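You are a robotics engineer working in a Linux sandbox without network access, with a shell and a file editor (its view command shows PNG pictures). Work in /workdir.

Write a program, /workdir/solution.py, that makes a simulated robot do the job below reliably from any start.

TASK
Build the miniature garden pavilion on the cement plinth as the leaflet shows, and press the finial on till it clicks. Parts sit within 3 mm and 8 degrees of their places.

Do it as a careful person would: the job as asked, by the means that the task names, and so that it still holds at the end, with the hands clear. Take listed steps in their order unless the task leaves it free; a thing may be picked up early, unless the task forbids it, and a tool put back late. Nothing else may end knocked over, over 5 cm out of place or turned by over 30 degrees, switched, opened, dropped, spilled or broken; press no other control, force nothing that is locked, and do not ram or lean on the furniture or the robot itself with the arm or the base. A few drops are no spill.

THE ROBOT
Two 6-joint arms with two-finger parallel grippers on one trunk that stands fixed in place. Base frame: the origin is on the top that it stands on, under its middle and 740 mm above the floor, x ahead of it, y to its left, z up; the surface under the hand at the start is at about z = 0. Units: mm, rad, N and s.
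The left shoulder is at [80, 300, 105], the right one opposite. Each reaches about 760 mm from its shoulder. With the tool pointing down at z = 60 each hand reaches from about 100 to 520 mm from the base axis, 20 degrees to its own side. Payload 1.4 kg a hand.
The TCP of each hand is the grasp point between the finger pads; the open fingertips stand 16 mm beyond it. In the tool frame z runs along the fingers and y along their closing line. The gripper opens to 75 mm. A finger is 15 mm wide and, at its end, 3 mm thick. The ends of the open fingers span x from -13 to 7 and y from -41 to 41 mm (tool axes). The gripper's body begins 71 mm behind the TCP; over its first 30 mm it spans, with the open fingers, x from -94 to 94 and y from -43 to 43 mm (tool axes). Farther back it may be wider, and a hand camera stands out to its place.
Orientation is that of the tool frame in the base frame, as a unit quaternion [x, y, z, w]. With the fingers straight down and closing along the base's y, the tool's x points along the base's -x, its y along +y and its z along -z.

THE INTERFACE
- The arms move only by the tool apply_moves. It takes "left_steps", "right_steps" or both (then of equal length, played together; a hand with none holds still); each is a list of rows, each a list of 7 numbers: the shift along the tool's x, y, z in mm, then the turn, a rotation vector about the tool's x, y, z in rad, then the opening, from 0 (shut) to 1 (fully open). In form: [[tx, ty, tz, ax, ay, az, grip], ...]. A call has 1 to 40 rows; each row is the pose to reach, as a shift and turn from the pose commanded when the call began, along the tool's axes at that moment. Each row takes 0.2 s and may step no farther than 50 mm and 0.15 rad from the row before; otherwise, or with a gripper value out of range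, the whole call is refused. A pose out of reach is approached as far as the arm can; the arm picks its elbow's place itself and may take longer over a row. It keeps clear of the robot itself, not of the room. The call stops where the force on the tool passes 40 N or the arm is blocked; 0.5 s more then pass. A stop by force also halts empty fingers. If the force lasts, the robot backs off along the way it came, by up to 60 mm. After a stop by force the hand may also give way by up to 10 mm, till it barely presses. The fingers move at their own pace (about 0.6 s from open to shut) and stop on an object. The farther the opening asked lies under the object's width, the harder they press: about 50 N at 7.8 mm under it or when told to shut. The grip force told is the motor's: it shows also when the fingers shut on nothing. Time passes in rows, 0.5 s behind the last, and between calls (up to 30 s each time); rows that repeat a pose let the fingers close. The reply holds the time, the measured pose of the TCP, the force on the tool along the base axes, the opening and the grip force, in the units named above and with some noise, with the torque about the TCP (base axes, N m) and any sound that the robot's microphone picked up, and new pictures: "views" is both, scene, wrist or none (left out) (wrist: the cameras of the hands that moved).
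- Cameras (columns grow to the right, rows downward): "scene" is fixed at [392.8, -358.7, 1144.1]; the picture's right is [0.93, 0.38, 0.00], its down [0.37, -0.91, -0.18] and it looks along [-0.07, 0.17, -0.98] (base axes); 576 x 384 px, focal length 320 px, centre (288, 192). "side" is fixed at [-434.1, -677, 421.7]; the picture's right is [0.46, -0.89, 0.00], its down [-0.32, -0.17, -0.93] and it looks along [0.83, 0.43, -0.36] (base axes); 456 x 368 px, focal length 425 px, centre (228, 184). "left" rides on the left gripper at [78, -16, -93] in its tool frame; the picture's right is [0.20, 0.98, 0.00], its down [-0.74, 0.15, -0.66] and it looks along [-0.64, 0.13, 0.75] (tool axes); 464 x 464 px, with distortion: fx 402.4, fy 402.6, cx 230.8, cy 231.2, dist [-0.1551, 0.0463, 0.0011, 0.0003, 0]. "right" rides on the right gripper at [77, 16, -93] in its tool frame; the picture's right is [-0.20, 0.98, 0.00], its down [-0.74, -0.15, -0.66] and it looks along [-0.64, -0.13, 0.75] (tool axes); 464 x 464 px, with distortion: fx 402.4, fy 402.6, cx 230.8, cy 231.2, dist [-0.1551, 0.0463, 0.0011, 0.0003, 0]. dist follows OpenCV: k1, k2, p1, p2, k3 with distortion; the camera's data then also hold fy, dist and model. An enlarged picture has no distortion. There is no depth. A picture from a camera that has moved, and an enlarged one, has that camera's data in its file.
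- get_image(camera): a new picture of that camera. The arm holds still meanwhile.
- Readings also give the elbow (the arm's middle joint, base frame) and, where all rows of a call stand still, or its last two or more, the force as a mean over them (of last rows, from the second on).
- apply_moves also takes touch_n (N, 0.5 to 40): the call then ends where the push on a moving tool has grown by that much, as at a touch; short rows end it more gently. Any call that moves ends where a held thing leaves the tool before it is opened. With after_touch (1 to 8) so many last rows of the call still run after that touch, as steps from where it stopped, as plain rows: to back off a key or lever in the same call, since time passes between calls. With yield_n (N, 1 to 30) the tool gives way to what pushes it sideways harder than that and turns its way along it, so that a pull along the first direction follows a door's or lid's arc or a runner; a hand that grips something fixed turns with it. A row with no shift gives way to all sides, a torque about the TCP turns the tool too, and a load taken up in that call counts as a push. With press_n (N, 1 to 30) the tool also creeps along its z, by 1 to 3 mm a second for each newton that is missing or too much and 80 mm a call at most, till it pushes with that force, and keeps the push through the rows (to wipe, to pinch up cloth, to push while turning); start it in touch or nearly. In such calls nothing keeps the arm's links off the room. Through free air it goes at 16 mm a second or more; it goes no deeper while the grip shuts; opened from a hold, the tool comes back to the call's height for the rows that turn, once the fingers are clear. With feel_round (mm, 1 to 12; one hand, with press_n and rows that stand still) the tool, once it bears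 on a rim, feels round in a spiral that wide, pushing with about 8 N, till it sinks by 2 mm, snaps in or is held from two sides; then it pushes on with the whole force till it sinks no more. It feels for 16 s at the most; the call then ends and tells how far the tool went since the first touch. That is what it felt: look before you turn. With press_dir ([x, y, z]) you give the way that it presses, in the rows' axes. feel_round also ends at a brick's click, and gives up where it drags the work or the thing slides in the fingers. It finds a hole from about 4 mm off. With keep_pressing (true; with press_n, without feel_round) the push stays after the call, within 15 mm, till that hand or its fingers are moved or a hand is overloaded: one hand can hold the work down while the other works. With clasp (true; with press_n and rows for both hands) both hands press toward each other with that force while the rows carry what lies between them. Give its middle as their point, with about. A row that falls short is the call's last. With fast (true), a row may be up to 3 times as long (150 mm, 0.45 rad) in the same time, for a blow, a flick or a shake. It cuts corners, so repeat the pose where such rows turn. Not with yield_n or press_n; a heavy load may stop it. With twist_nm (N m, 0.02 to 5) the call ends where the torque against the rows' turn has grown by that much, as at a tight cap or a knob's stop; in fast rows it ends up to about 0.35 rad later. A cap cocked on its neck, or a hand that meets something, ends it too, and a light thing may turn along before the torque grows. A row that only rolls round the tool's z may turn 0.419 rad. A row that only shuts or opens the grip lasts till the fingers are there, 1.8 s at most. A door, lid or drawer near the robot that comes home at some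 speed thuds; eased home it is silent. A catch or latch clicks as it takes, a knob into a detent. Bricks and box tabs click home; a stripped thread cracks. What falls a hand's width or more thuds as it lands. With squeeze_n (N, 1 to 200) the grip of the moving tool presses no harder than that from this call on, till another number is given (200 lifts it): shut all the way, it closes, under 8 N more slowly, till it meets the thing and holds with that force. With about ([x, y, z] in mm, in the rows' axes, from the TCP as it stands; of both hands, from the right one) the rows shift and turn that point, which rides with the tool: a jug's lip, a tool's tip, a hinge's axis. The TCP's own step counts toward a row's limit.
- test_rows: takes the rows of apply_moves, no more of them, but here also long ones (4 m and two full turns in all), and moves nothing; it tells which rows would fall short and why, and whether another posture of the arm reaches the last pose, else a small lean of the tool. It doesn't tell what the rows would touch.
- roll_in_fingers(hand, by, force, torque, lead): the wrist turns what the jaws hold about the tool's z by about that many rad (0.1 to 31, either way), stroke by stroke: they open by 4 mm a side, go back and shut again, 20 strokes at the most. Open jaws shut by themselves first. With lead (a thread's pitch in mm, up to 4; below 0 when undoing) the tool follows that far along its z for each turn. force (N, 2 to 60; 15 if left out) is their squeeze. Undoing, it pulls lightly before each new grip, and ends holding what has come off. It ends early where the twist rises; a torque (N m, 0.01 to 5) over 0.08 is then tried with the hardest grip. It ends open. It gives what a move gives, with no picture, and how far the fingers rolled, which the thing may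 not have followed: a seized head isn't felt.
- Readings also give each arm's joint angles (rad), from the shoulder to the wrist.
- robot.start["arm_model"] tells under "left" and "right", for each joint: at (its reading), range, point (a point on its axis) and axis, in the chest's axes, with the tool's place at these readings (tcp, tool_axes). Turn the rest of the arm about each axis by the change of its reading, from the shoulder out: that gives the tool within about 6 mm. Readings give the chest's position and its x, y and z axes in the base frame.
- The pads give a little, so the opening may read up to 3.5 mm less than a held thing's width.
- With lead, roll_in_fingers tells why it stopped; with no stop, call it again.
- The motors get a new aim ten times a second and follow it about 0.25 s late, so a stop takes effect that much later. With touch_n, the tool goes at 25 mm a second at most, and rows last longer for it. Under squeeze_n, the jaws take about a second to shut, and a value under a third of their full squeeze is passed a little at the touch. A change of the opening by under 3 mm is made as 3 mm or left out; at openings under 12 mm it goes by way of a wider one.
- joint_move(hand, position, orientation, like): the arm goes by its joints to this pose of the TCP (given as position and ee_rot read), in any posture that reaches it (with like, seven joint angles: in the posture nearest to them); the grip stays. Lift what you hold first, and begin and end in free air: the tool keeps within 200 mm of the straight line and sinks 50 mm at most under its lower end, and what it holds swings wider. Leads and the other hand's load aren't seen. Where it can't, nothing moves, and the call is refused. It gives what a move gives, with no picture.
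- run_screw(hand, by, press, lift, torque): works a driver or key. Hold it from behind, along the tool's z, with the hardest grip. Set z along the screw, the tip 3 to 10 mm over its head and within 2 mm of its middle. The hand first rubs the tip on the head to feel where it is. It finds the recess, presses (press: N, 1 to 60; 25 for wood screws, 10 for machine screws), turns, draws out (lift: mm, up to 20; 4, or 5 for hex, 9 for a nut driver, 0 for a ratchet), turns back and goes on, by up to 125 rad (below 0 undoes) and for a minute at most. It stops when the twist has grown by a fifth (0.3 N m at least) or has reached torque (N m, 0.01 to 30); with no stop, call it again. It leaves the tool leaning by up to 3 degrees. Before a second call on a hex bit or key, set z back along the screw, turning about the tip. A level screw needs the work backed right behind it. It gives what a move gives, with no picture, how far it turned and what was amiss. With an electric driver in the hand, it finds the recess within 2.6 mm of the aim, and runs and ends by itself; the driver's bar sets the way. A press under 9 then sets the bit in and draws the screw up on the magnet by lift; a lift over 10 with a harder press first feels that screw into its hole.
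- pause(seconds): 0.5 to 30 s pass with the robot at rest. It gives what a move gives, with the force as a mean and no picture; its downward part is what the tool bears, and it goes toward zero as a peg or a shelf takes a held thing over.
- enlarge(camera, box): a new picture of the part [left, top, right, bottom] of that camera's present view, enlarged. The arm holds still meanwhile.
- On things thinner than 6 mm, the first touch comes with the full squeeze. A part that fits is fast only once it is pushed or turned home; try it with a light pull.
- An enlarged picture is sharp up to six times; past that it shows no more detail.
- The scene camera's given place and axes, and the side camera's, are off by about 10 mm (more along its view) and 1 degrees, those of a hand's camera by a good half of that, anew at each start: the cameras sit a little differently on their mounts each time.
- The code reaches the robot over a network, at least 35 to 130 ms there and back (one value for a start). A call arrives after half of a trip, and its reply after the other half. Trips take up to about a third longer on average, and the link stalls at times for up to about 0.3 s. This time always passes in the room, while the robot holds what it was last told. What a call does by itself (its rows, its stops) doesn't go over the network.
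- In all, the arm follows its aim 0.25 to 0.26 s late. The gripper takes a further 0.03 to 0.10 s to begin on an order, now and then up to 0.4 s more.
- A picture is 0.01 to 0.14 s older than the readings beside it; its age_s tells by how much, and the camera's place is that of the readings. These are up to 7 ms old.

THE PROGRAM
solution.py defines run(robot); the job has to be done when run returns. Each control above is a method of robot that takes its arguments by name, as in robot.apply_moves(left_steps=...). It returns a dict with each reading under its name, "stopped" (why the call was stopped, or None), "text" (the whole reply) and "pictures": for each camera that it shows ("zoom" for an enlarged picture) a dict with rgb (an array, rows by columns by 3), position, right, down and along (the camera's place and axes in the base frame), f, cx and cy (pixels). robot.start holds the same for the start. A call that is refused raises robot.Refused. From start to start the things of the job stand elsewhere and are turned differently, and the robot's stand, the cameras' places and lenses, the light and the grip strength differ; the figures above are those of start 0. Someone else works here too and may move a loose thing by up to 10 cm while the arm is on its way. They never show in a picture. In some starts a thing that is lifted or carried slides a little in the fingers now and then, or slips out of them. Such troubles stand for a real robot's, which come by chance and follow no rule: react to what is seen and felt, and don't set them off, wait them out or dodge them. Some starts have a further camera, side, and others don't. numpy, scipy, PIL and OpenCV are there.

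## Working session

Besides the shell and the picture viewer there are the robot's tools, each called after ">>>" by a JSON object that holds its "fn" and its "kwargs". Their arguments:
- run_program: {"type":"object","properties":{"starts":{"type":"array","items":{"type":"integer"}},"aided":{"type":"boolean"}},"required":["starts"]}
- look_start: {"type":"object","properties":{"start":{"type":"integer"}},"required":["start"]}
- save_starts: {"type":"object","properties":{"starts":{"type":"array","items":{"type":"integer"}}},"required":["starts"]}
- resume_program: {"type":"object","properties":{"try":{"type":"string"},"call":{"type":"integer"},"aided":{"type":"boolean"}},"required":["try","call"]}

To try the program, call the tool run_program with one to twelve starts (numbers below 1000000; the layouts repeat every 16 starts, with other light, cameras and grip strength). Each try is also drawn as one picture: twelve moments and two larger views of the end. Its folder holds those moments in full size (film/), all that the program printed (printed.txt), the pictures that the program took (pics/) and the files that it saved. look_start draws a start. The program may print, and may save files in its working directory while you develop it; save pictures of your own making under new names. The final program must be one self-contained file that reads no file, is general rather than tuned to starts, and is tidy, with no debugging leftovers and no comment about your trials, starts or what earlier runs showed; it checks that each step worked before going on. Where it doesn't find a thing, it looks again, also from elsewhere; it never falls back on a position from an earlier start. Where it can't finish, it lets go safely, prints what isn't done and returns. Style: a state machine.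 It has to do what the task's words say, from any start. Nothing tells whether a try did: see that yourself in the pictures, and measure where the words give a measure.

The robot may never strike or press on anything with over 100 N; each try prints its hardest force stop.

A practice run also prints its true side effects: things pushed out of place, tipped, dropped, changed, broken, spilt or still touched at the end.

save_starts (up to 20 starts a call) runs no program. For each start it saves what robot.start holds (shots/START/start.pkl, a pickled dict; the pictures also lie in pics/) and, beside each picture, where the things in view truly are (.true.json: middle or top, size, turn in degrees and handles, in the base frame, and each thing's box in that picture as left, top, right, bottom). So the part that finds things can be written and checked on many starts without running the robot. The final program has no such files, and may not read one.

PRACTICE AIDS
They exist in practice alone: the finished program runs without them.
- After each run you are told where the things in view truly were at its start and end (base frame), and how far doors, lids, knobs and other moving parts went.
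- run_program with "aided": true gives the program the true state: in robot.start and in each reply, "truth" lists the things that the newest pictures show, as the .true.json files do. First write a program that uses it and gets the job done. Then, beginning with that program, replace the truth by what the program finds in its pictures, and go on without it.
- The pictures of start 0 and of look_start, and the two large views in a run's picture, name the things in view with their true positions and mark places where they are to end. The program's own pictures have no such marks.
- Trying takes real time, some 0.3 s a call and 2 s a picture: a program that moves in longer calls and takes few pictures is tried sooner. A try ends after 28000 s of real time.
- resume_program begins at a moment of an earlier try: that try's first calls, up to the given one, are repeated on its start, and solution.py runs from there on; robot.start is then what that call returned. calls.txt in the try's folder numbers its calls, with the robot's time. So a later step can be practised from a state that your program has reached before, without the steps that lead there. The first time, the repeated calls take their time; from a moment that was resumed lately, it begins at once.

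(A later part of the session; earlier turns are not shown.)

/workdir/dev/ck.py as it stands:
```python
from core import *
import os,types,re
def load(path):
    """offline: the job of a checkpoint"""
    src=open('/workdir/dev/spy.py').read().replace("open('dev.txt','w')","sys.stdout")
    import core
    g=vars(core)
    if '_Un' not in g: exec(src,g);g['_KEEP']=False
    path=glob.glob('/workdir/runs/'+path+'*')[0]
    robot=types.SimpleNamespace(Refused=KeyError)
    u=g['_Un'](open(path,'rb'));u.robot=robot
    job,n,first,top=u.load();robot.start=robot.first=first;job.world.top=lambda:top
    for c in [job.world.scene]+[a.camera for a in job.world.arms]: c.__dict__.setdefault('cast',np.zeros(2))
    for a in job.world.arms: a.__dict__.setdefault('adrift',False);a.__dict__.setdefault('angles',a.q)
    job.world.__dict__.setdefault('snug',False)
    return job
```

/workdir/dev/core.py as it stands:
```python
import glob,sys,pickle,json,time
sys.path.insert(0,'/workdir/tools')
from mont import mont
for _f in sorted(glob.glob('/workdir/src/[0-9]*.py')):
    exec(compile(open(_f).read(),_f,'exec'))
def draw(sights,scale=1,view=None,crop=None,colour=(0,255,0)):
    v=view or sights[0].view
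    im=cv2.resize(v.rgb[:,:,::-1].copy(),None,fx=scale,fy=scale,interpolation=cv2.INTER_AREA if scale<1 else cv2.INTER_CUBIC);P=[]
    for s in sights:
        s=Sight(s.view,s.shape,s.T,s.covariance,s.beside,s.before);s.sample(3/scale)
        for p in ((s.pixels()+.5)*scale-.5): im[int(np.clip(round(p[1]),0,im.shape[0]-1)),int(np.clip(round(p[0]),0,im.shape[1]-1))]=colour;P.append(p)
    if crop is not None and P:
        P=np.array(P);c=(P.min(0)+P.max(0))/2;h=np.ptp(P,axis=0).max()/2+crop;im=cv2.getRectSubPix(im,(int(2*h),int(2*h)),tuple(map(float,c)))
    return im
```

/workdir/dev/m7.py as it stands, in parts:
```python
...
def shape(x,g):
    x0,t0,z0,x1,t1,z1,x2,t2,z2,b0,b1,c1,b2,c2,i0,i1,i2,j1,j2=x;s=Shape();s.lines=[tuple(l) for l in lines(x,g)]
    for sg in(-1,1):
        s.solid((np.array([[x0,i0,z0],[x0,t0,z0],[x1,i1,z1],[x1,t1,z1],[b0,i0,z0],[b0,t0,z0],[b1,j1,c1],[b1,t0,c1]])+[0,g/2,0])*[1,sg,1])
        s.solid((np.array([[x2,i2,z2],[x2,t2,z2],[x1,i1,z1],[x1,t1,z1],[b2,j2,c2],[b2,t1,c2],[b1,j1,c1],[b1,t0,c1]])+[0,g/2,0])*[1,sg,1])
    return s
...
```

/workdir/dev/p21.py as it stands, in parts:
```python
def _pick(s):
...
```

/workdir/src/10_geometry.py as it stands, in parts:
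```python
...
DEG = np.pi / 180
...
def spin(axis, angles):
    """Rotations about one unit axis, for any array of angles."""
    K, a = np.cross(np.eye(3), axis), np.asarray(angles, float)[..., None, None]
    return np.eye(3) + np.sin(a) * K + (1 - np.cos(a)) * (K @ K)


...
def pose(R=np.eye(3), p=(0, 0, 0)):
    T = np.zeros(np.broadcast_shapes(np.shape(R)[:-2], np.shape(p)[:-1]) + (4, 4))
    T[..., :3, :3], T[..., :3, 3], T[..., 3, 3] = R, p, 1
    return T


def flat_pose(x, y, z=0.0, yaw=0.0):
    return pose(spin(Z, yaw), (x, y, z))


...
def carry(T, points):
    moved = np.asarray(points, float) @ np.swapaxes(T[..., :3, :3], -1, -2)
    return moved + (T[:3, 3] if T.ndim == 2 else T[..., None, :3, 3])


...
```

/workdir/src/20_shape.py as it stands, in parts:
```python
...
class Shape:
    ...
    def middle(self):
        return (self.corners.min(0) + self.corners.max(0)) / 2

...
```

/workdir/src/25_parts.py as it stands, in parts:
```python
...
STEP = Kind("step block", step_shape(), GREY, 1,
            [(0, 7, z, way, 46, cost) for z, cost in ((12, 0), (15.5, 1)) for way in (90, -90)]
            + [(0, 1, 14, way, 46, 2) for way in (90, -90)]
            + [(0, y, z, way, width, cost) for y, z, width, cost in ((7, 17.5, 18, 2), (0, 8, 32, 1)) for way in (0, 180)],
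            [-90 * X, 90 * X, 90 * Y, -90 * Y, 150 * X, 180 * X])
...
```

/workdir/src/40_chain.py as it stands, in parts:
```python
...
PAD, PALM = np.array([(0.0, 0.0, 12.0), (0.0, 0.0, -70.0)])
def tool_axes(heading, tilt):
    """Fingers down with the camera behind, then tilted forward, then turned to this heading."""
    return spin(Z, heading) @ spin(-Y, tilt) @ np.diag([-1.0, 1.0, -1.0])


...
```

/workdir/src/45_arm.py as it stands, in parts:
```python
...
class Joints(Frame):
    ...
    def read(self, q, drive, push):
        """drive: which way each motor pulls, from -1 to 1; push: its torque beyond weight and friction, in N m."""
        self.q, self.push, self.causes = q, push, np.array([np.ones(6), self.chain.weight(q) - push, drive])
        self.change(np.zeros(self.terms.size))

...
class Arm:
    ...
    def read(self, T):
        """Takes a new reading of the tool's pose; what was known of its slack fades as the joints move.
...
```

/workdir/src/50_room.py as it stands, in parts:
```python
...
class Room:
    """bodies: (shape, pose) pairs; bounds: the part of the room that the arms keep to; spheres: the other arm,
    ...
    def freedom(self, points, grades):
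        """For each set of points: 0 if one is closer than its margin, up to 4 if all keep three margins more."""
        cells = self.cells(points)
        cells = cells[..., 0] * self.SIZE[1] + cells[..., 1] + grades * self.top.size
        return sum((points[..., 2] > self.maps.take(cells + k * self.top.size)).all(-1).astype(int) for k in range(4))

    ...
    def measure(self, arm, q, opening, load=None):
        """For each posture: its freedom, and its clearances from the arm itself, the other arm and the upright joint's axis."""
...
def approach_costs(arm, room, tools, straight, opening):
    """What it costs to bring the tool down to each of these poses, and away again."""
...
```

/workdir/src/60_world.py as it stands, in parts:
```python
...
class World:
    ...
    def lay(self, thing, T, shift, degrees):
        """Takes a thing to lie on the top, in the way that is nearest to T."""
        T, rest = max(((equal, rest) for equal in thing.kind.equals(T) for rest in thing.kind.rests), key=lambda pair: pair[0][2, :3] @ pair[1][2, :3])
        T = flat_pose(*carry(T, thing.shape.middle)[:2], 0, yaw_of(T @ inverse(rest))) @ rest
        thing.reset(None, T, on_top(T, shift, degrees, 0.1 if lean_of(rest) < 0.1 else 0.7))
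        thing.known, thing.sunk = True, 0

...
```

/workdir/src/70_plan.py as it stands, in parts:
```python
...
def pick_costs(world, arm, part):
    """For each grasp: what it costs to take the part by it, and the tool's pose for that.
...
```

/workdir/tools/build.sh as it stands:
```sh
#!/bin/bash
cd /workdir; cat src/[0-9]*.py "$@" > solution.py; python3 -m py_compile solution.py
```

```bash
cd /workdir; cat src/60_world.py
```

```text
# ----------------------------------------------------------------------------
# The things on the table: keeping track of them, and finding them anew.
# ----------------------------------------------------------------------------

def level_grid(low, high, cell, z):
    return np.stack(np.meshgrid(np.arange(low[0], high[0], cell), np.arange(low[1], high[1], cell), z, indexing="ij"), -1)[:, :, 0]


def on_top(T, shift, degrees, play=0.1):
    """The covariance of a pose T that is unsure along the top, and by play against it."""
    return in_axes(T[:3, :3], spread((shift, shift, play), (play, play, degrees)))


def about_pads(T, covariance):
    """A covariance given at the finger pads along the tool's axes, for a thing with the pose T in the tool."""
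    A = adjoint(inverse(T) @ pose(p=PAD))
    return A @ covariance @ A.T


class World:
    """loaded: whether the posts and panels have been placed in the holder; snug: whether a part lies so awkwardly
    that the arms make do with less room than usual; strain: how unlikely the least expected sight has been."""
    REACH = np.array([(-100.0, -900.0), (900.0, 900.0)])
    MAST = Shape().block(circle(40, n=12), 0, 900).block(circle(62, n=12), 0, 45)
    ARM_BASE = Shape().block(square(90, -20), 0, 110).block(rectangle(80, 210, -35), 0, 12)

    def __init__(self, robot):
        self.robot, self.belief, self.sounds = robot, Belief(), []
        self.arms = [Arm(robot, self.belief, side, self.sounds) for side in ("left", "right")]
        first = robot.start["pictures"]["scene"]
        self.scene = Camera(self.belief, None, told_pose(first), spread((7, 7, 13), 0.8), first)
        self.leaflet, self.plinth, self.rack = [Thing(self.belief, kind) for kind in (LEAFLET, PLINTH, RACK)]
        self.parts = [Thing(self.belief, place.kind) for step in LEAFLET_STEPS for place in step]
        self.things = [self.leaflet, self.plinth, self.rack] + sorted(self.parts, key=lambda part: -part.shape.radius)
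        self.fixtures = [(self.MAST, np.eye(4))] + [(self.ARM_BASE, flat_pose(*arm.chain.base[:2])) for arm in self.arms]
        self.overview, self.loaded, self.snug, self.strain = None, False, False, 0

    @property
    def clicked(self):
        """Whether the finial was heard to click on, and not to pop off again."""
        return bool(self.sounds) and self.sounds[-1] != "pop"

    @property
    def pick_play(self):
        """By how much the fingers open wider than what they are to take."""
        return 9 if self.snug else PICK_PLAY

    def lift(self, part):
        """How far the hand moves straight down to a part, and up with it."""
        return part.sunk + (CLEAR if self.snug else 4)

    def held(self, thing):
        return any(arm.held is thing for arm in self.arms)

    def top(self):
        """The corners of the table top, as far as it shows or things stand on it."""
        if self.overview is None:
            return self.REACH
        grid = level_grid(*self.REACH, 10, 0)
        blue = cv2.morphologyEx(self.overview.at(self.overview.mask(TOP), grid), cv2.MORPH_OPEN, np.ones((7, 7))) > 0.5
        corners = [carry(thing.T, thing.shape.corners) for thing in self.things if thing.known]
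        points = np.vstack([grid[blue], *corners, *(each - 100 * Y for each in corners)])
        return np.array([points.min(0)[:2], points.max(0)[:2]])

    def other(self, arm):
        return next(each for each in self.arms if each is not arm)

    def room(self, arm, without=(), extra=(), now=False):
        """What this arm has to keep clear of, with the other one at home. Walls bound the top ahead and to the right.
        now: with both arms where they are, and free to leave from there."""
        bodies = [(thing.shape, thing.T) for thing in self.things if thing.known and not self.held(thing) and thing not in without]
        other, ((_, right), (far, left)) = self.other(arm), self.top()
        spheres = other.balls(other.q if now else other.HOME)
        if now and other.held:
            spheres = np.vstack([spheres, carry(other.held.T, other.held.shape.skin[:15])])
        room = Room(self.fixtures + bodies + list(extra), [(-380, right + 30), (far, left + 150)], spheres, 95 if self.snug else 130)
        if now:
            room.cramped = np.maximum(10 - room.measure(arm, arm.q, arm.opening, arm.load())[1], 0)
        return room

    def ground(self, points):
        """How high the top, or the plinth or the holder on it, is under these points."""
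        heights = np.zeros(points.shape[:-1])
        for support in self.plinth, self.rack:
            local = carry(inverse(support.T), points)
            for corners in support.shape.solids * support.known:
                inside = ((local > corners.min(0)) & (local < corners.max(0)))[..., :2].all(-1)
                heights = np.maximum(heights, inside * corners[:, 2].max())
        return heights

    def headroom(self, thing):
        return self.room(self.arms[0], without=[thing]).headroom(carry(thing.T, thing.shape.skin))

    def side_views(self, arm, things):
        """Postures in which the other hand's camera sees these things well and from another side than this arm's, the best first."""
        idle, point = self.other(arm), things[-1].middle
        covers = [(thing.shape, thing.T, -0.12) for thing in self.things if thing.known] + [(*cover, 2) for cover in arm.covers()]

        def merit(q):
            tool = idle.tool_at(q)
            camera, shown = tool @ idle.camera.local, 0
            for thing in things:
                skin = thing.shape.skin
                points = carry(thing.T, skin[skin[:, 2] < 45][:100] if thing is things[-1] else skin[:100])
                seen = carry(inverse(camera), points)
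                hidden = [(np.abs(seen[:, :2]) > 0.6 * seen[:, 2:]).any(1)]
                for shape, T, halo in covers + [(gripper_shape(round(FULL_GAP)), tool, 5)]:
                    hidden.append(shape.hides(carry(inverse(T), points), carry(inverse(T), camera[:3, 3]), halo))
                shown += np.sqrt(1 - np.any(hidden, 0).mean()) * (1 if thing is things[-1] else 1 / (len(things) - 1))
            ray = unit(camera[:3, 3] - point)
            return 6 * shown - length(camera[:3, 3] - point) / 300 - 1.5 * (ray @ unit(arm.camera.T[:3, 3] - point)) ** 2 - ray[2] ** 2

        room, usual = self.room(idle, now=True), self.room(idle, now=True)
        for room.apart in 185, 155, 130:
            postures = sorted(viewpoints(idle, room, point, 280, 700, 40, aslant=True), key=merit, reverse=True)
            yield from (q for q in postures[:6] if route(idle, usual, q) is not None)

    def seat(self, place):
        """A place's pose in the room, going by where the parts that hold it there have come to stand."""
        holders = [part for part in self.parts if part.place and part.kind is place.on
                   and length((part.place.T - place.T)[:2, 3]) < 75]
        if not holders:
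            return self.plinth.T @ place.T
        marks = [(0, 0, 90)] if place.on is POST else at_height(CORNERS, place.T[2, 3] - holders[0].place.T[2, 3])
        ideal = np.vstack([carry(part.place.T, marks) for part in holders])
        real = np.vstack([carry(part.local, marks) for part in holders])
        a, b = [(points - points.mean(0))[:, :2] @ [1, 1j] for points in (ideal, real)]
        middle = ideal.mean(0) + np.clip((real - ideal).mean(0), [-3, -3, -0.5], [3, 3, 1.2])
        fitted = flat_pose(*middle, np.angle(b @ a.conj())) @ flat_pose(*-ideal.mean(0))
        return self.plinth.T @ fitted @ place.T

    def sits(self, part, place):
        """Whether a part is down in its seat, which leaves it no play to the sides."""
        off = gap(nearest_equal(part.kind, self.seat(place), part.T), part.T)
        return part.known and length(off[:2]) < 4.5 and abs(off[2]) < (5 if part.kind is FINIAL else 2.7) and length(off[3:]) < 4.5 * DEG

    def sight(self, thing, view, covered=True):
        """The thing as it is expected in the view, with all that may hide it."""
        back, beside, before = inverse(view.camera.T), [], []
        for other in self.things * covered:
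            in_line = Balls(other.middle[None], other.shape.radius).hides(thing.middle[None], view.camera.T[:3, 3], thing.shape.radius)
            if other is thing or not other.known or not in_line[0]:
                continue
            if self.held(thing) or self.held(other):
                before.append((other.shape, back @ other.T, 0.5))
            else:
                beside.append((other.shape, inverse(thing.T) @ other.T, -0.12))
        for arm in self.arms:
            if view.camera is arm.camera:
                before.append((gripper_shape(round(arm.gap)), back @ arm.tool.T, 0.8))
            elif view.camera is self.scene:
                before.append((Balls(arm.balls(arm.q), 45), back, 0))
            elif thing is arm.held:
                beside += [(shape, inverse(thing.T) @ T, 1) for shape, T in arm.covers()]
            else:
                before += [(shape, back @ T, 2) for shape, T in arm.covers()]
        return Sight(view, thing.shape, back @ thing.T, thing.covariance(view.camera), beside, before)

    def take_in(self, frame, sight):
        noise = 0.08 + 0.22 * length(sight.T[:3, 3]) / min(sight.view.f, 900) + 4 * (frame is self.leaflet)
        floor = spread(noise, max(noise / sight.shape.radius / DEG, 0.06))
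        ray = (sight.shape.middle - inverse(sight.T)[:3, 3]) / sight.shape.radius
        if self.held(frame) and frame.parent is sight.view.camera.parent:
            floor += about_pads(frame.local, spread(0, Y * length(ray) ** 2 / 5))
            floor[:3, :3] += np.outer(ray, ray) * max(length(ray) / 3, 1) ** 2
        else:
            floor[:3, :3] += np.outer(ray, ray) / 16
        self.strain = max(self.strain, sight.strain)
        self.belief.learn(frame, sight.view.camera, sight.T, sight.information, sight.pull, floor)

    def doubts(self, thing, view):
        """How a thing may have been disturbed since it was last seen. Each entry: the covariance of that,
        the merit under which the expected pose is doubted, and the merit that another pose has to reach."""
        if self.held(thing):
            play = about_pads(thing.local, spread((4, 0.4, 4), (1.5, 7, 1.5)))
            own, watched = thing.parent is view.camera.parent, thing.witness is not view.camera
            return [(play, 0.8, 0.55 if own else 0.7)] * (not (own and watched)) + [(5 * play, 0.45, 0.62)]
        if thing.parent is None:
            return [(on_top(thing.T, 8, 5), 0.8, 0.55)]
        if thing.astray:
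            return [(spread(3, (5, 5, 15)), 0.8, 0.55)]
        return [(spread((1, 1, 2.5), (2.5, 2.5, 1)), 0.55 if thing.parent is self.rack else 0.75, 0.55)]

    def observe(self, thing, view):
        """Learns from the view. True: the thing is there; False: it is not; None: the view can't tell."""
        sight, colour = self.sight(thing, view), thing.kind.colour
        if sight.sample() < 14:
            return None
        in_sight, added = sight.shares(colour)[0], spread(0, 0)
        if in_sight < 0.3 and len(sight.points) < 60 and sight.blur() > 8:
            return None
        sight.search()
        there = sight.is_of(colour) or sight.merit > 0.47 and len(sight.points) > 80
        if thing.place:
            open_to_doubt = in_sight > 0.3 and thing.kind is not POST
        else:
            open_to_doubt = in_sight > 0.3 or len(sight.points) > 100 or thing not in (self.plinth, self.rack)
        for play, enough, least in self.doubts(thing, view) * bool(open_to_doubt):
            if sight.merit < enough:
                wide = Sight(view, thing.shape, sight.expected, thing.covariance(view.camera) + play, sight.beside, sight.before).search()
                if wide.merit > max(sight.merit + 0.12, least) and wide.evidence > sight.evidence and wide.is_of(colour):
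                    sight, added, there = wide, play, True
        if there:
            thing.loosen(added)
            self.take_in(thing, sight)
            thing.witness, thing.missed = view.camera, 0
            return True
        thing.missed += in_sight > 0.25
        return False if in_sight > 0.25 else None

    def observe_fingers(self, arm, view):
        """Learns how the camera sits on the hand."""
        sight = Sight(view, gripper_shape(round(arm.gap, 1)), inverse(arm.camera.local), arm.tool.covariance(arm.camera))
        if sight.search().merit > 0.5:
            self.take_in(arm.tool, sight)

    def spots(self, kind, view):
        """Where the view shows a patch of this kind's colour and size that nothing else accounts for."""
        mask, back = view.mask(kind.colour).copy(), inverse(view.camera.T)
        taken = [carry(thing.T, thing.shape.corners) for thing in self.things
                 if thing.known and (thing is self.leaflet or thing.kind.colour.is_like(kind.colour))]
        taken += [carry(T, solid) for shape, T in self.fixtures for solid in shape.solids if solid[:, 2].max() < 200]
        disc = at_height(circle(52, n=12), 0) @ back[:3, :3]
        taken += [ball + disc for arm in self.arms if view.camera is not arm.camera for ball in arm.balls(arm.q)]
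        for corners in taken:
            if (carry(back, corners)[:, 2] > 10).all():
                outline = cv2.convexHull(view.project(carry(back, corners)).astype(np.int32))
                cv2.polylines(cv2.fillConvexPoly(mask, outline, 0), [outline], True, 0, 4)
        cell = max(kind.shape.radius / 8, 2.5)
        grid = level_grid(*(self.top() + (0 if kind is LEAFLET else [[25], [-25]])), cell, min(kind.shape.middle[2], 15))
        grid[..., 2] += self.ground(grid)
        level, size = view.at(mask, grid), kind.shape.radius / cell
        score = np.subtract(*(cv2.GaussianBlur(level, (0, 0), size * k, borderType=cv2.BORDER_CONSTANT) for k in (0.65, 1.2)))
        peaks = (score == cv2.dilate(score, np.ones((int(size) + 2,) * 2))) & (score > max(0.015, 0.2 * score.max()))
        return grid[peaks][np.argsort(-score[peaks])[:6]]

    def close_up(self, view, point, radius):
        """A sharper view of something that shows too small in the scene camera's."""
        seen = carry(inverse(view.camera.T), point)
        if view.camera is not self.scene or radius * view.f / seen[2] > 40:
            return view
        box = box_around(self.robot.start["pictures"]["scene"], seen, 0)
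        return View(self.robot.enlarge(camera="scene", box=box)["pictures"]["zoom"], self.scene)

    def raised(self, thing, T):
        """Whether a part at T lies on the plinth or the holder, or against them."""
        return thing in self.parts and self.ground(carry(T, thing.shape.skin)).any()

    def trial(self, thing, view, T, covariance, count, draws):
        """Searches for a thing near the pose T; returns how sure it is to be there, and the sight."""
        thing.reset(None, T, covariance)
        sight = self.sight(thing, view).search(count, draws)
        in_sight, coloured = sight.shares(thing.kind.colour)
        apart = max(sight.apartness(thing.kind.colour) / 0.5, 0.85 * self.raised(thing, T))
        return sight.merit * min(1, len(sight.points) / 25, in_sight / 0.5, coloured / 0.4, apart), sight

    def find(self, thing, whole, rests, either_way=False, least=0.5):
        """Searches all of a view for a thing that lies in one of these ways. First it tries where the thing may have
        fallen, and with either_way where it is believed to lie, as it is and turned end for end."""
        kind, radius = thing.kind, thing.shape.radius
        self.lose(thing)
        last, last_yaw = (thing.parent, thing.local, thing.covariance(thing.parent)), yaw_of(thing.T)
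        believed = [thing.T, flat_pose(*thing.middle, np.pi) @ pose(p=-thing.middle) @ thing.T] * either_way
        tried = [self.trial(thing, whole, T, on_top(T, 5, 5, 1), 2, 40) for T in believed]
        tried += [self.trial(thing, self.close_up(whole, T[:3, 3], radius), T, spread(6, 8), 4, 120) for T in thing.fallen]
        spots = list(self.spots(kind, whole))
        for T in thing.fallen[-1:]:
            near = carry(T, kind.shape.middle) + at_height(np.vstack([(0, 0), circle(24, n=6), circle(46, n=11)]), 0)
            spots += [(x, y, z) for (x, y, _), z in zip(near, self.ground(near)) if z]
        for spot in map(np.array, spots):
            if any(merit > 0.75 for merit, _ in tried):
                break
            view, guesses = self.close_up(whole, spot, radius), []
            for rest in rests:
                for yaw in kind.yaws(rest, last_yaw):
                    T = flat_pose(*spot[:2], self.ground(spot[None])[0], yaw) @ rest
                    thing.reset(None, T, on_top(T, 2 + radius / 5, 6))
                    guesses += [(score, view.camera.T @ T) for score, T in self.sight(thing, view, False).guesses(1)]
            for _, T in sorted(guesses, key=lambda each: -each[0])[:5]:
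                tried.append(self.trial(thing, view, T, on_top(T, 2 + radius / 40, 5, 6 if self.raised(thing, T) else 1), 1, 12))
        merit, sight = max(tried, key=lambda each: each[0], default=(0, None))
        if merit <= least:
            thing.reset(*last)
            return False
        self.adopt(thing, sight)
        return True

    def adopt(self, thing, sight):
        """Takes a loose thing to be where a sight has it."""
        T = sight.view.camera.T @ sight.T
        if self.raised(thing, T):
            support = min(self.plinth, self.rack, key=lambda support: length(support.middle - T[:3, 3]))
            thing.reset(support, inverse(support.T) @ T, spread(4, 6))
            thing.known, thing.sunk = True, max(-self.headroom(thing), 0)
        else:
            self.lay(thing, T, 100, 30)
        self.take_in(thing, sight)
        thing.astray = thing.parent is not None

    def reversals(self, part, view):
        """The best sights of a part as it is believed to lie, and after half a turn about each of its axes."""
        middle, slides = part.shape.middle, pose(p=Z * np.linspace(-1, 1, 7)[:, None] * part.shape.radius / 4)
        poses = [part.T @ pose(turn(np.pi * axis), middle) @ pose(p=-middle) @ slides for axis in (0 * X, X, Y, Z)]
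        return [max((self.trial(part, view, T, spread(2, 2), 1, 8)[1] for T in each), key=lambda sight: sight.evidence) for each in poses]

    def lay(self, thing, T, shift, degrees):
        """Takes a thing to lie on the top, in the way that is nearest to T."""
        T, rest = max(((equal, rest) for equal in thing.kind.equals(T) for rest in thing.kind.rests), key=lambda pair: pair[0][2, :3] @ pair[1][2, :3])
        T = flat_pose(*carry(T, thing.shape.middle)[:2], 0, yaw_of(T @ inverse(rest))) @ rest
        thing.reset(None, T, on_top(T, shift, degrees, 0.1 if lean_of(rest) < 0.1 else 0.7))
        thing.known, thing.sunk = True, 0

    def lose(self, thing):
        thing.known, thing.place = False, None

    def let_fall(self, part, place):
        """Takes a part to have fallen from where it last was: straight down, or into its place if that was under it."""
        self.lose(part)
        below = shifted(part.T, -Z * max(self.headroom(part), 0))
        seats = [nearest_equal(part.kind, self.seat(place), below)] if place else []
        part.fallen = [seat for seat in seats if length((seat - below)[:2, 3]) < 15] + [below]
        part.reset(None, below, spread(6, 8))
        part.vague = True

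    def review(self, view):
        """Checks all that lies loose. The plinth and the holder, which may be covered, count as moved only if they show elsewhere."""
        for thing in self.things:
            if thing.known and thing.parent is None and self.observe(thing, view) is False:
                self.lose(thing)
                if thing in (self.plinth, self.rack):
                    self.find(thing, view, thing.kind.rests)
                    thing.known = True

    def find_missing(self, view):
        """Searches a view for all that is missing, first in the slot that it was last seen in; returns whether everything is known then."""
        for thing in self.things:
            if not thing.known and thing.parent is not None:
                thing.known = bool(self.observe(thing, view))
            if not thing.known and (self.loaded or thing.kind not in (POST, SCREEN, RAILING)):
                rests = thing.kind.rests[::-1] if thing.kind is FINIAL else thing.kind.rests
                self.find(thing, view, rests if thing.fallen else rests[:1])
                if not (thing.known or thing.fallen) and self.loaded and rests[1:]:
                    self.find(thing, view, rests[1:], least=0.5 if thing.kind is FINIAL else 0.65)
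                if thing is self.rack and thing.known and not self.loaded:
                    self.load_rack(view)
        return all(thing.known for thing in self.things)

    def load_rack(self, view):
        """Takes the posts and panels to stand in the holder, which is turned the way that shows them."""
        def redness(T):
            return sum(view.at(view.mask(RED), carry(T @ slot.T, POST.shape.skin)).mean() for slot in RACK_SLOTS if slot.kind is POST)

        T = max(RACK.equals(self.rack.T), key=redness)
        self.rack.reset(None, T, on_top(T, 20, 3))
        self.observe(self.rack, view)
        for slot in RACK_SLOTS:
            part = next(part for part in self.parts if part.kind is slot.kind and not part.known)
            part.reset(self.rack, slot.T, spread((0.6, 0.6, 0.3), (0.6, 0.6, 0.5)))
            part.known, part.sunk = True, slot.depth
        self.loaded = True

    def scene_view(self):
        """The scene camera's picture, enlarged piece by piece where it shows the table."""
        whole = self.robot.get_image(camera="scene")["pictures"]["scene"]
        view, tiles = View(whole, self.scene), []
        pixels = view.project(carry(inverse(self.scene.T), level_grid(*self.top(), 20, 30))).reshape(-1, 2)
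        step = view.size // 3
        for corner in np.unique(pixels[view.contains(pixels)] // step, axis=0) * step:
            box = np.r_[np.maximum(corner - 3, 0), np.minimum(corner + step + 3, view.size)]
            tiles.append(self.robot.enlarge(camera="scene", box=box.astype(int).tolist())["pictures"]["zoom"])
        return View(mosaic(whole, tiles, 3), self.scene)
```

```bash
cd /workdir; grep -l "left the tool" runs/*/dev.txt runs/*/printed.txt 2>/dev/null | cut -d/ -f2 | sort -u | tr '\n' ' '; echo; for f in $(grep -l "left the tool" runs/0[0-3]*/dev.txt); do echo $f; grep -B6 -m2 "!!.*left the tool" $f | cut -c1-130 | grep "v[0-9]\|left the" | tail -4; done; ls runs | wc -l; ls runs | cut -d_ -f1 | uniq -c | awk '{printf "%s:%s ",$2,$1}'
```

```text
017_start13 021_start17 026_start42 028_start13 036_start65 041_start102 043_start114 043_start115 043_start117 043_start119 043_start120 043_start123 043_start124 043_start125 047_start140 048_start141 050_start144 050_start146 050_start148 050_start154 
runs/017_start13/dev.txt
   49     v23 step block m0.69 n165 s1 [-0.0, 0.2, 0.2, 0.0, -0.0, 0.0]
   53     v24 step block m0.64 n151 s14 [-0.1, -2.6, -0.6, -0.1, 0.0, -0.2]
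   55   !! apply_moves stopped in row 11 (right hand): the held thing left the tool; the commanded pose is now the measured one {'
runs/021_start17/dev.txt
  45     v19 step block m0.86 n128 s2 (0.0 -0.4 -1.0 -0.1 0.1 0.1)
  46     v20 step block m0.86 n135 s7 (1.0 0.7 -1.1 -0.1 0.1 0.2)
  48     v21 step block m0.87 n134 s1 (-0.4 -0.8 -0.3 -0.1 0.0 0.0)
  49   !! apply_moves stopped in row 9 (right hand): the held thing left the tool; the commanded pose is now the measured one {}
runs/026_start42/dev.txt
  67     v28 step block m0.76 n53 s6 (-0.5 2.7 -1.2 0.0 0.3 0.2)
  68     v29 plinth m0.75 n481 s3 (-1.1 -0.4 -0.0 0.1 0.1 0.1)
  68     v29 step block m0.67 n157 s3 (0.1 -0.6 0.5 0.2 0.0 0.1)
  70   !! apply_moves stopped in row 7 (left hand): the held thing left the tool; the commanded pose is now the measured one {}
runs/028_start13/dev.txt
1074     v478 large roof m0.87 n186 s0 (-0.2 -0.0 0.1 0.0 0.0 0.0)
1076     v479 large roof m0.88 n193 s1 (-0.2 -0.2 -0.0 -0.0 0.1 -0.0)
1078   !! apply_moves stopped in row 8 (right hand): the held thing left the tool; the commanded pose is now the measured one {}
runs/036_start65/dev.txt
  51     v19 step block m0.89 n124 s2 (0.6 -0.3 0.5 -0.2 0.0 0.0)
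  52     v20 step block m0.90 n134 s3 (0.8 0.3 0.2 -0.2 0.0 0.0)
  55     v21 step block False m0.36 n111 (1.00 0.82)
  55   !! apply_moves stopped in row 1 (right hand): the held thing left the tool; the commanded pose is now the measured one {}
136
002:1 003:1 004:1 005:1 006:1 007:1 008:1 009:1 010:1 011:1 012:1 013:8 014:7 015:1 016:1 017:1 018:2 019:1 020:1 021:2 022:2 023:2 024:1 025:4 026:2 027:1 028:2 029:4 030:6 031:1 033:1 034:1 035:1 036:4 037:4 038:4 039:4 040:1 041:8 042:12 043:8 044:1 045:1 046:1 047:8 048:8 049:1 050:8 
```

```bash
cd /workdir/dev; nproc; free -g | head -2; cat > t_near.py <<'E'
from ck import *
import time,sys
from multiprocessing import Pool
Arm.leeway=lambda s,q:5 if Room([],[(-380,-900),(900,900)],np.ones((1,3))*5000,0).measure(s,q,75)[1][0]>-12 else 0
RUNS=[os.path.basename(d) for d in sorted(glob.glob('/workdir/runs/050_*')+glob.glob('/workdir/runs/047_*'))]
def stage(run,kind):
    for c in sorted(glob.glob(f'/workdir/runs/{run}/ck*_pick.pkl')):
        j=load(c.split('runs/')[1])
        if j.errand.part.kind is kind: return j
def rough(w,part):
    best=np.inf
    H,Tl,Ro=np.meshgrid(np.arange(0,360,15)*DEG,np.arange(-30,76,15)*DEG,np.array([0,-20,20])*DEG)
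    R=(tool_axes(H.ravel(),Tl.ravel())@spin(X,Ro.ravel()))
    pts=carry(part.T,part.shape.skin)
    out=[]
    for arm in w.arms:
        room=w.room(arm);room.cramped[0]=36
        tools=pose(R,part.middle-R@PAD)
        loc=np.einsum('kji,nj->kni',R,pts-part.middle)
        near=np.abs(loc[...,0])<14
        half=np.abs(np.where(near,loc[...,1],0)).max(1)
        ops=np.ceil((2*half+9)/6)*6
        c=np.full(len(R),np.inf)
        for o in set(ops):
            if o<=75: c[ops==o]=approach_costs(arm,room,tools[ops==o],26,o)
        out.append(c)
    out=np.array(out).min(0)
    return np.isfinite(out).sum(),np.isfinite(out[Ro.ravel()==0]).sum()
def one(a):
    run,kn=a;kind=globals()[kn];j=stage(run,kind);w=j.world;part,place=j.errand.part,j.errand.place
    rnd=np.random.default_rng(int(run[-3:]));home=part.middle.copy();res=[]
    for x in w.arms: x.joints.read(x.HOME,np.zeros(6),np.zeros(6))
    part.known=False;room=w.room(w.arms[0])
    for n in range(12):
        while 1:
            f=rnd.uniform(0,.8)**2
            T=flat_pose(*(home[:2]*(1-f)+f*w.plinth.middle[:2]+rnd.normal(0,35,2)),0,rnd.uniform(0,6.3))@kind.rests[rnd.integers(len(kind.rests)) if kind is STEP else min(1,len(kind.rests)-1)]
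            if room.freedom(carry(T,kind.shape.skin)*[1,1,0]+12*Z,0)>0 and T[0,3]>100: break
        w.lay(part,T,1,1);w.snug=True
        ok=any(np.isfinite(pick_costs(w,x,part)[0]).any() for x in w.arms)
        res.append('.' if ok else '(%d %d)'%rough(w,part))
    return f'{kn} {run[-3:]} '+' '.join(res)
if __name__=='__main__':
    jobs=[(run,kn) for kn in sys.argv[1:] for run in RUNS]
    with Pool(2) as p:
        for r in p.imap(one,jobs): sys.stdout.write(r+'\n');sys.stdout.flush()
E
timeout 570 python3 t_near.py FINIAL POST STOOL TABLE STEP 2>&1 | grep -v "^ *[0-9]* *\[" 
```

```text
2
               total        used        free      shared  buff/cache   available
Mem:               3           0           3           0           0           3
FINIAL 130 . . . . . . . . . . . .
FINIAL 131 . . . . . . . . . . . .
FINIAL 133 . . . . . . . . . . . .
FINIAL 136 . . . . . . . . . (0 0) . (5 5)
FINIAL 137 . . (0 0) . . . . . (0 0) . . .
FINIAL 138 . . . . . . . . . . . .
FINIAL 139 . . . . . . . . . . . .
FINIAL 140 . . . . . . . . . . . .
FINIAL 142 . . . . . . . . . . . .
FINIAL 143 . . . . . . . . . . . .
FINIAL 144 . . . . . . . . . . . .
FINIAL 146 . . . . . . . . . . . .
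FINIAL 148 . (0 0) . . . . . . (5 5) (1 1) . .
FINIAL 149 . . . . . . . . . . . .
FINIAL 154 . (2 2) . . . . . . . . . .
FINIAL 157 . . . . . . . . . . . .
POST 130 . . . . . . . . . . . (0 0)
POST 131 . . (0 0) . . . . . . . . .
POST 133 . . . . . (0 0) . . . . (0 0) .
POST 136 . . . . . . . . . . . .
POST 137 . . . . . . . . . . . .
POST 138 . . . . . . . . . . . .
POST 139 . . . . . . . . . . . .
POST 140 . . . . . . . . . . . .
POST 142 . . . . . . . . . (0 0) . .
POST 143 . . . . . . . . . . . .
POST 144 . . . . . . . . . . . .
POST 146 . . . . . . . . . . . .
POST 148 . . . . . . . . . . . .
POST 149 . . . . (0 0) . . . . . . .
POST 154 . . . . (0 0) . . . . . . (0 0)
POST 157 . . . . . . . . (0 0) . . .
STOOL 130 . . . . . . . . . . . .
STOOL 131 . . (11 11) . . . . . . . . .
STOOL 133 . . . . . . . . . . . .
STOOL 136 . . . . . . . . . . . .
STOOL 137 . . . . . . . . . . . .
STOOL 138 . . . . . . . . . . . .
STOOL 139 . . . . . . . . . . . .
STOOL 140 . . . . . . . . . . . (29 29)
STOOL 142 . . . . . . . . . . . .
STOOL 143 . . . . . (33 33) . . . . . .
STOOL 144 . . . . . . . . . . . .
STOOL 146 . . . . . . . . . . . .
STOOL 148 . . . . (7 7) (3 3) . . . . . .
STOOL 149 . . . . . . . . . . . .
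STOOL 154 . . . . . . . . . . . .
STOOL 157 . . . . . . . . . . . .
TABLE 130 . . . . . . . . . . . .
TABLE 131 . . . . . . . . . . . .
TABLE 133 . . . . . . . . . . . .
TABLE 136 (9 6) . . . . . . . . . . (10 6)
TABLE 137 . . . . . . . . . . . .
TABLE 138 . . . . . . . . . . . .
TABLE 139 . . . . . . . . . . . .
TABLE 140 . . . . . . . . . . . .
TABLE 142 . . . . . . . . . . . .
TABLE 143 . . . . . . . . . . . .
TABLE 144 . . . . . . . . . . . .
TABLE 146 . . . . . . . . . . . .
TABLE 148 . . . . . . . . . . . .
TABLE 149 . . . . . . . . . . . .
TABLE 154 . . . . . . . . . . . .
TABLE 157 . . . . . . . . . . . .
STEP 130 . . . . . . . . . . . .
STEP 131 . . . . . . . . . . . .
STEP 133 . . . . . . . . . . . (29 29)
STEP 136 . . . . . . . . . . . .
STEP 137 . (88 21) . . . . . . . . . .
STEP 138 . . . . . . . . . . . .
STEP 139 . . . . . . . . . . . .
STEP 140 . . . . . . . . . . . .
STEP 142 . . . . . . . . . . . .
STEP 143 . (111 52) . . . . . . . . . .
STEP 144 . . . . . . . . . . . .
STEP 146 . . . . . . . . . . . .
STEP 148 . . . . . . . . . . . .
STEP 149 . . . . . . . . . . . .
STEP 154 . . . . . . . . . . . .
STEP 157 . . . . . . . . . . . .
```

```bash
cd /workdir; cp -r src old/src_050; rm -f resume.txt; tools/build.sh dev/spy.py; df -h /workdir | tail -1; du -sh runs
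```

```text
/dev/vda        252G   35G   47G  43% /
33G	runs
```

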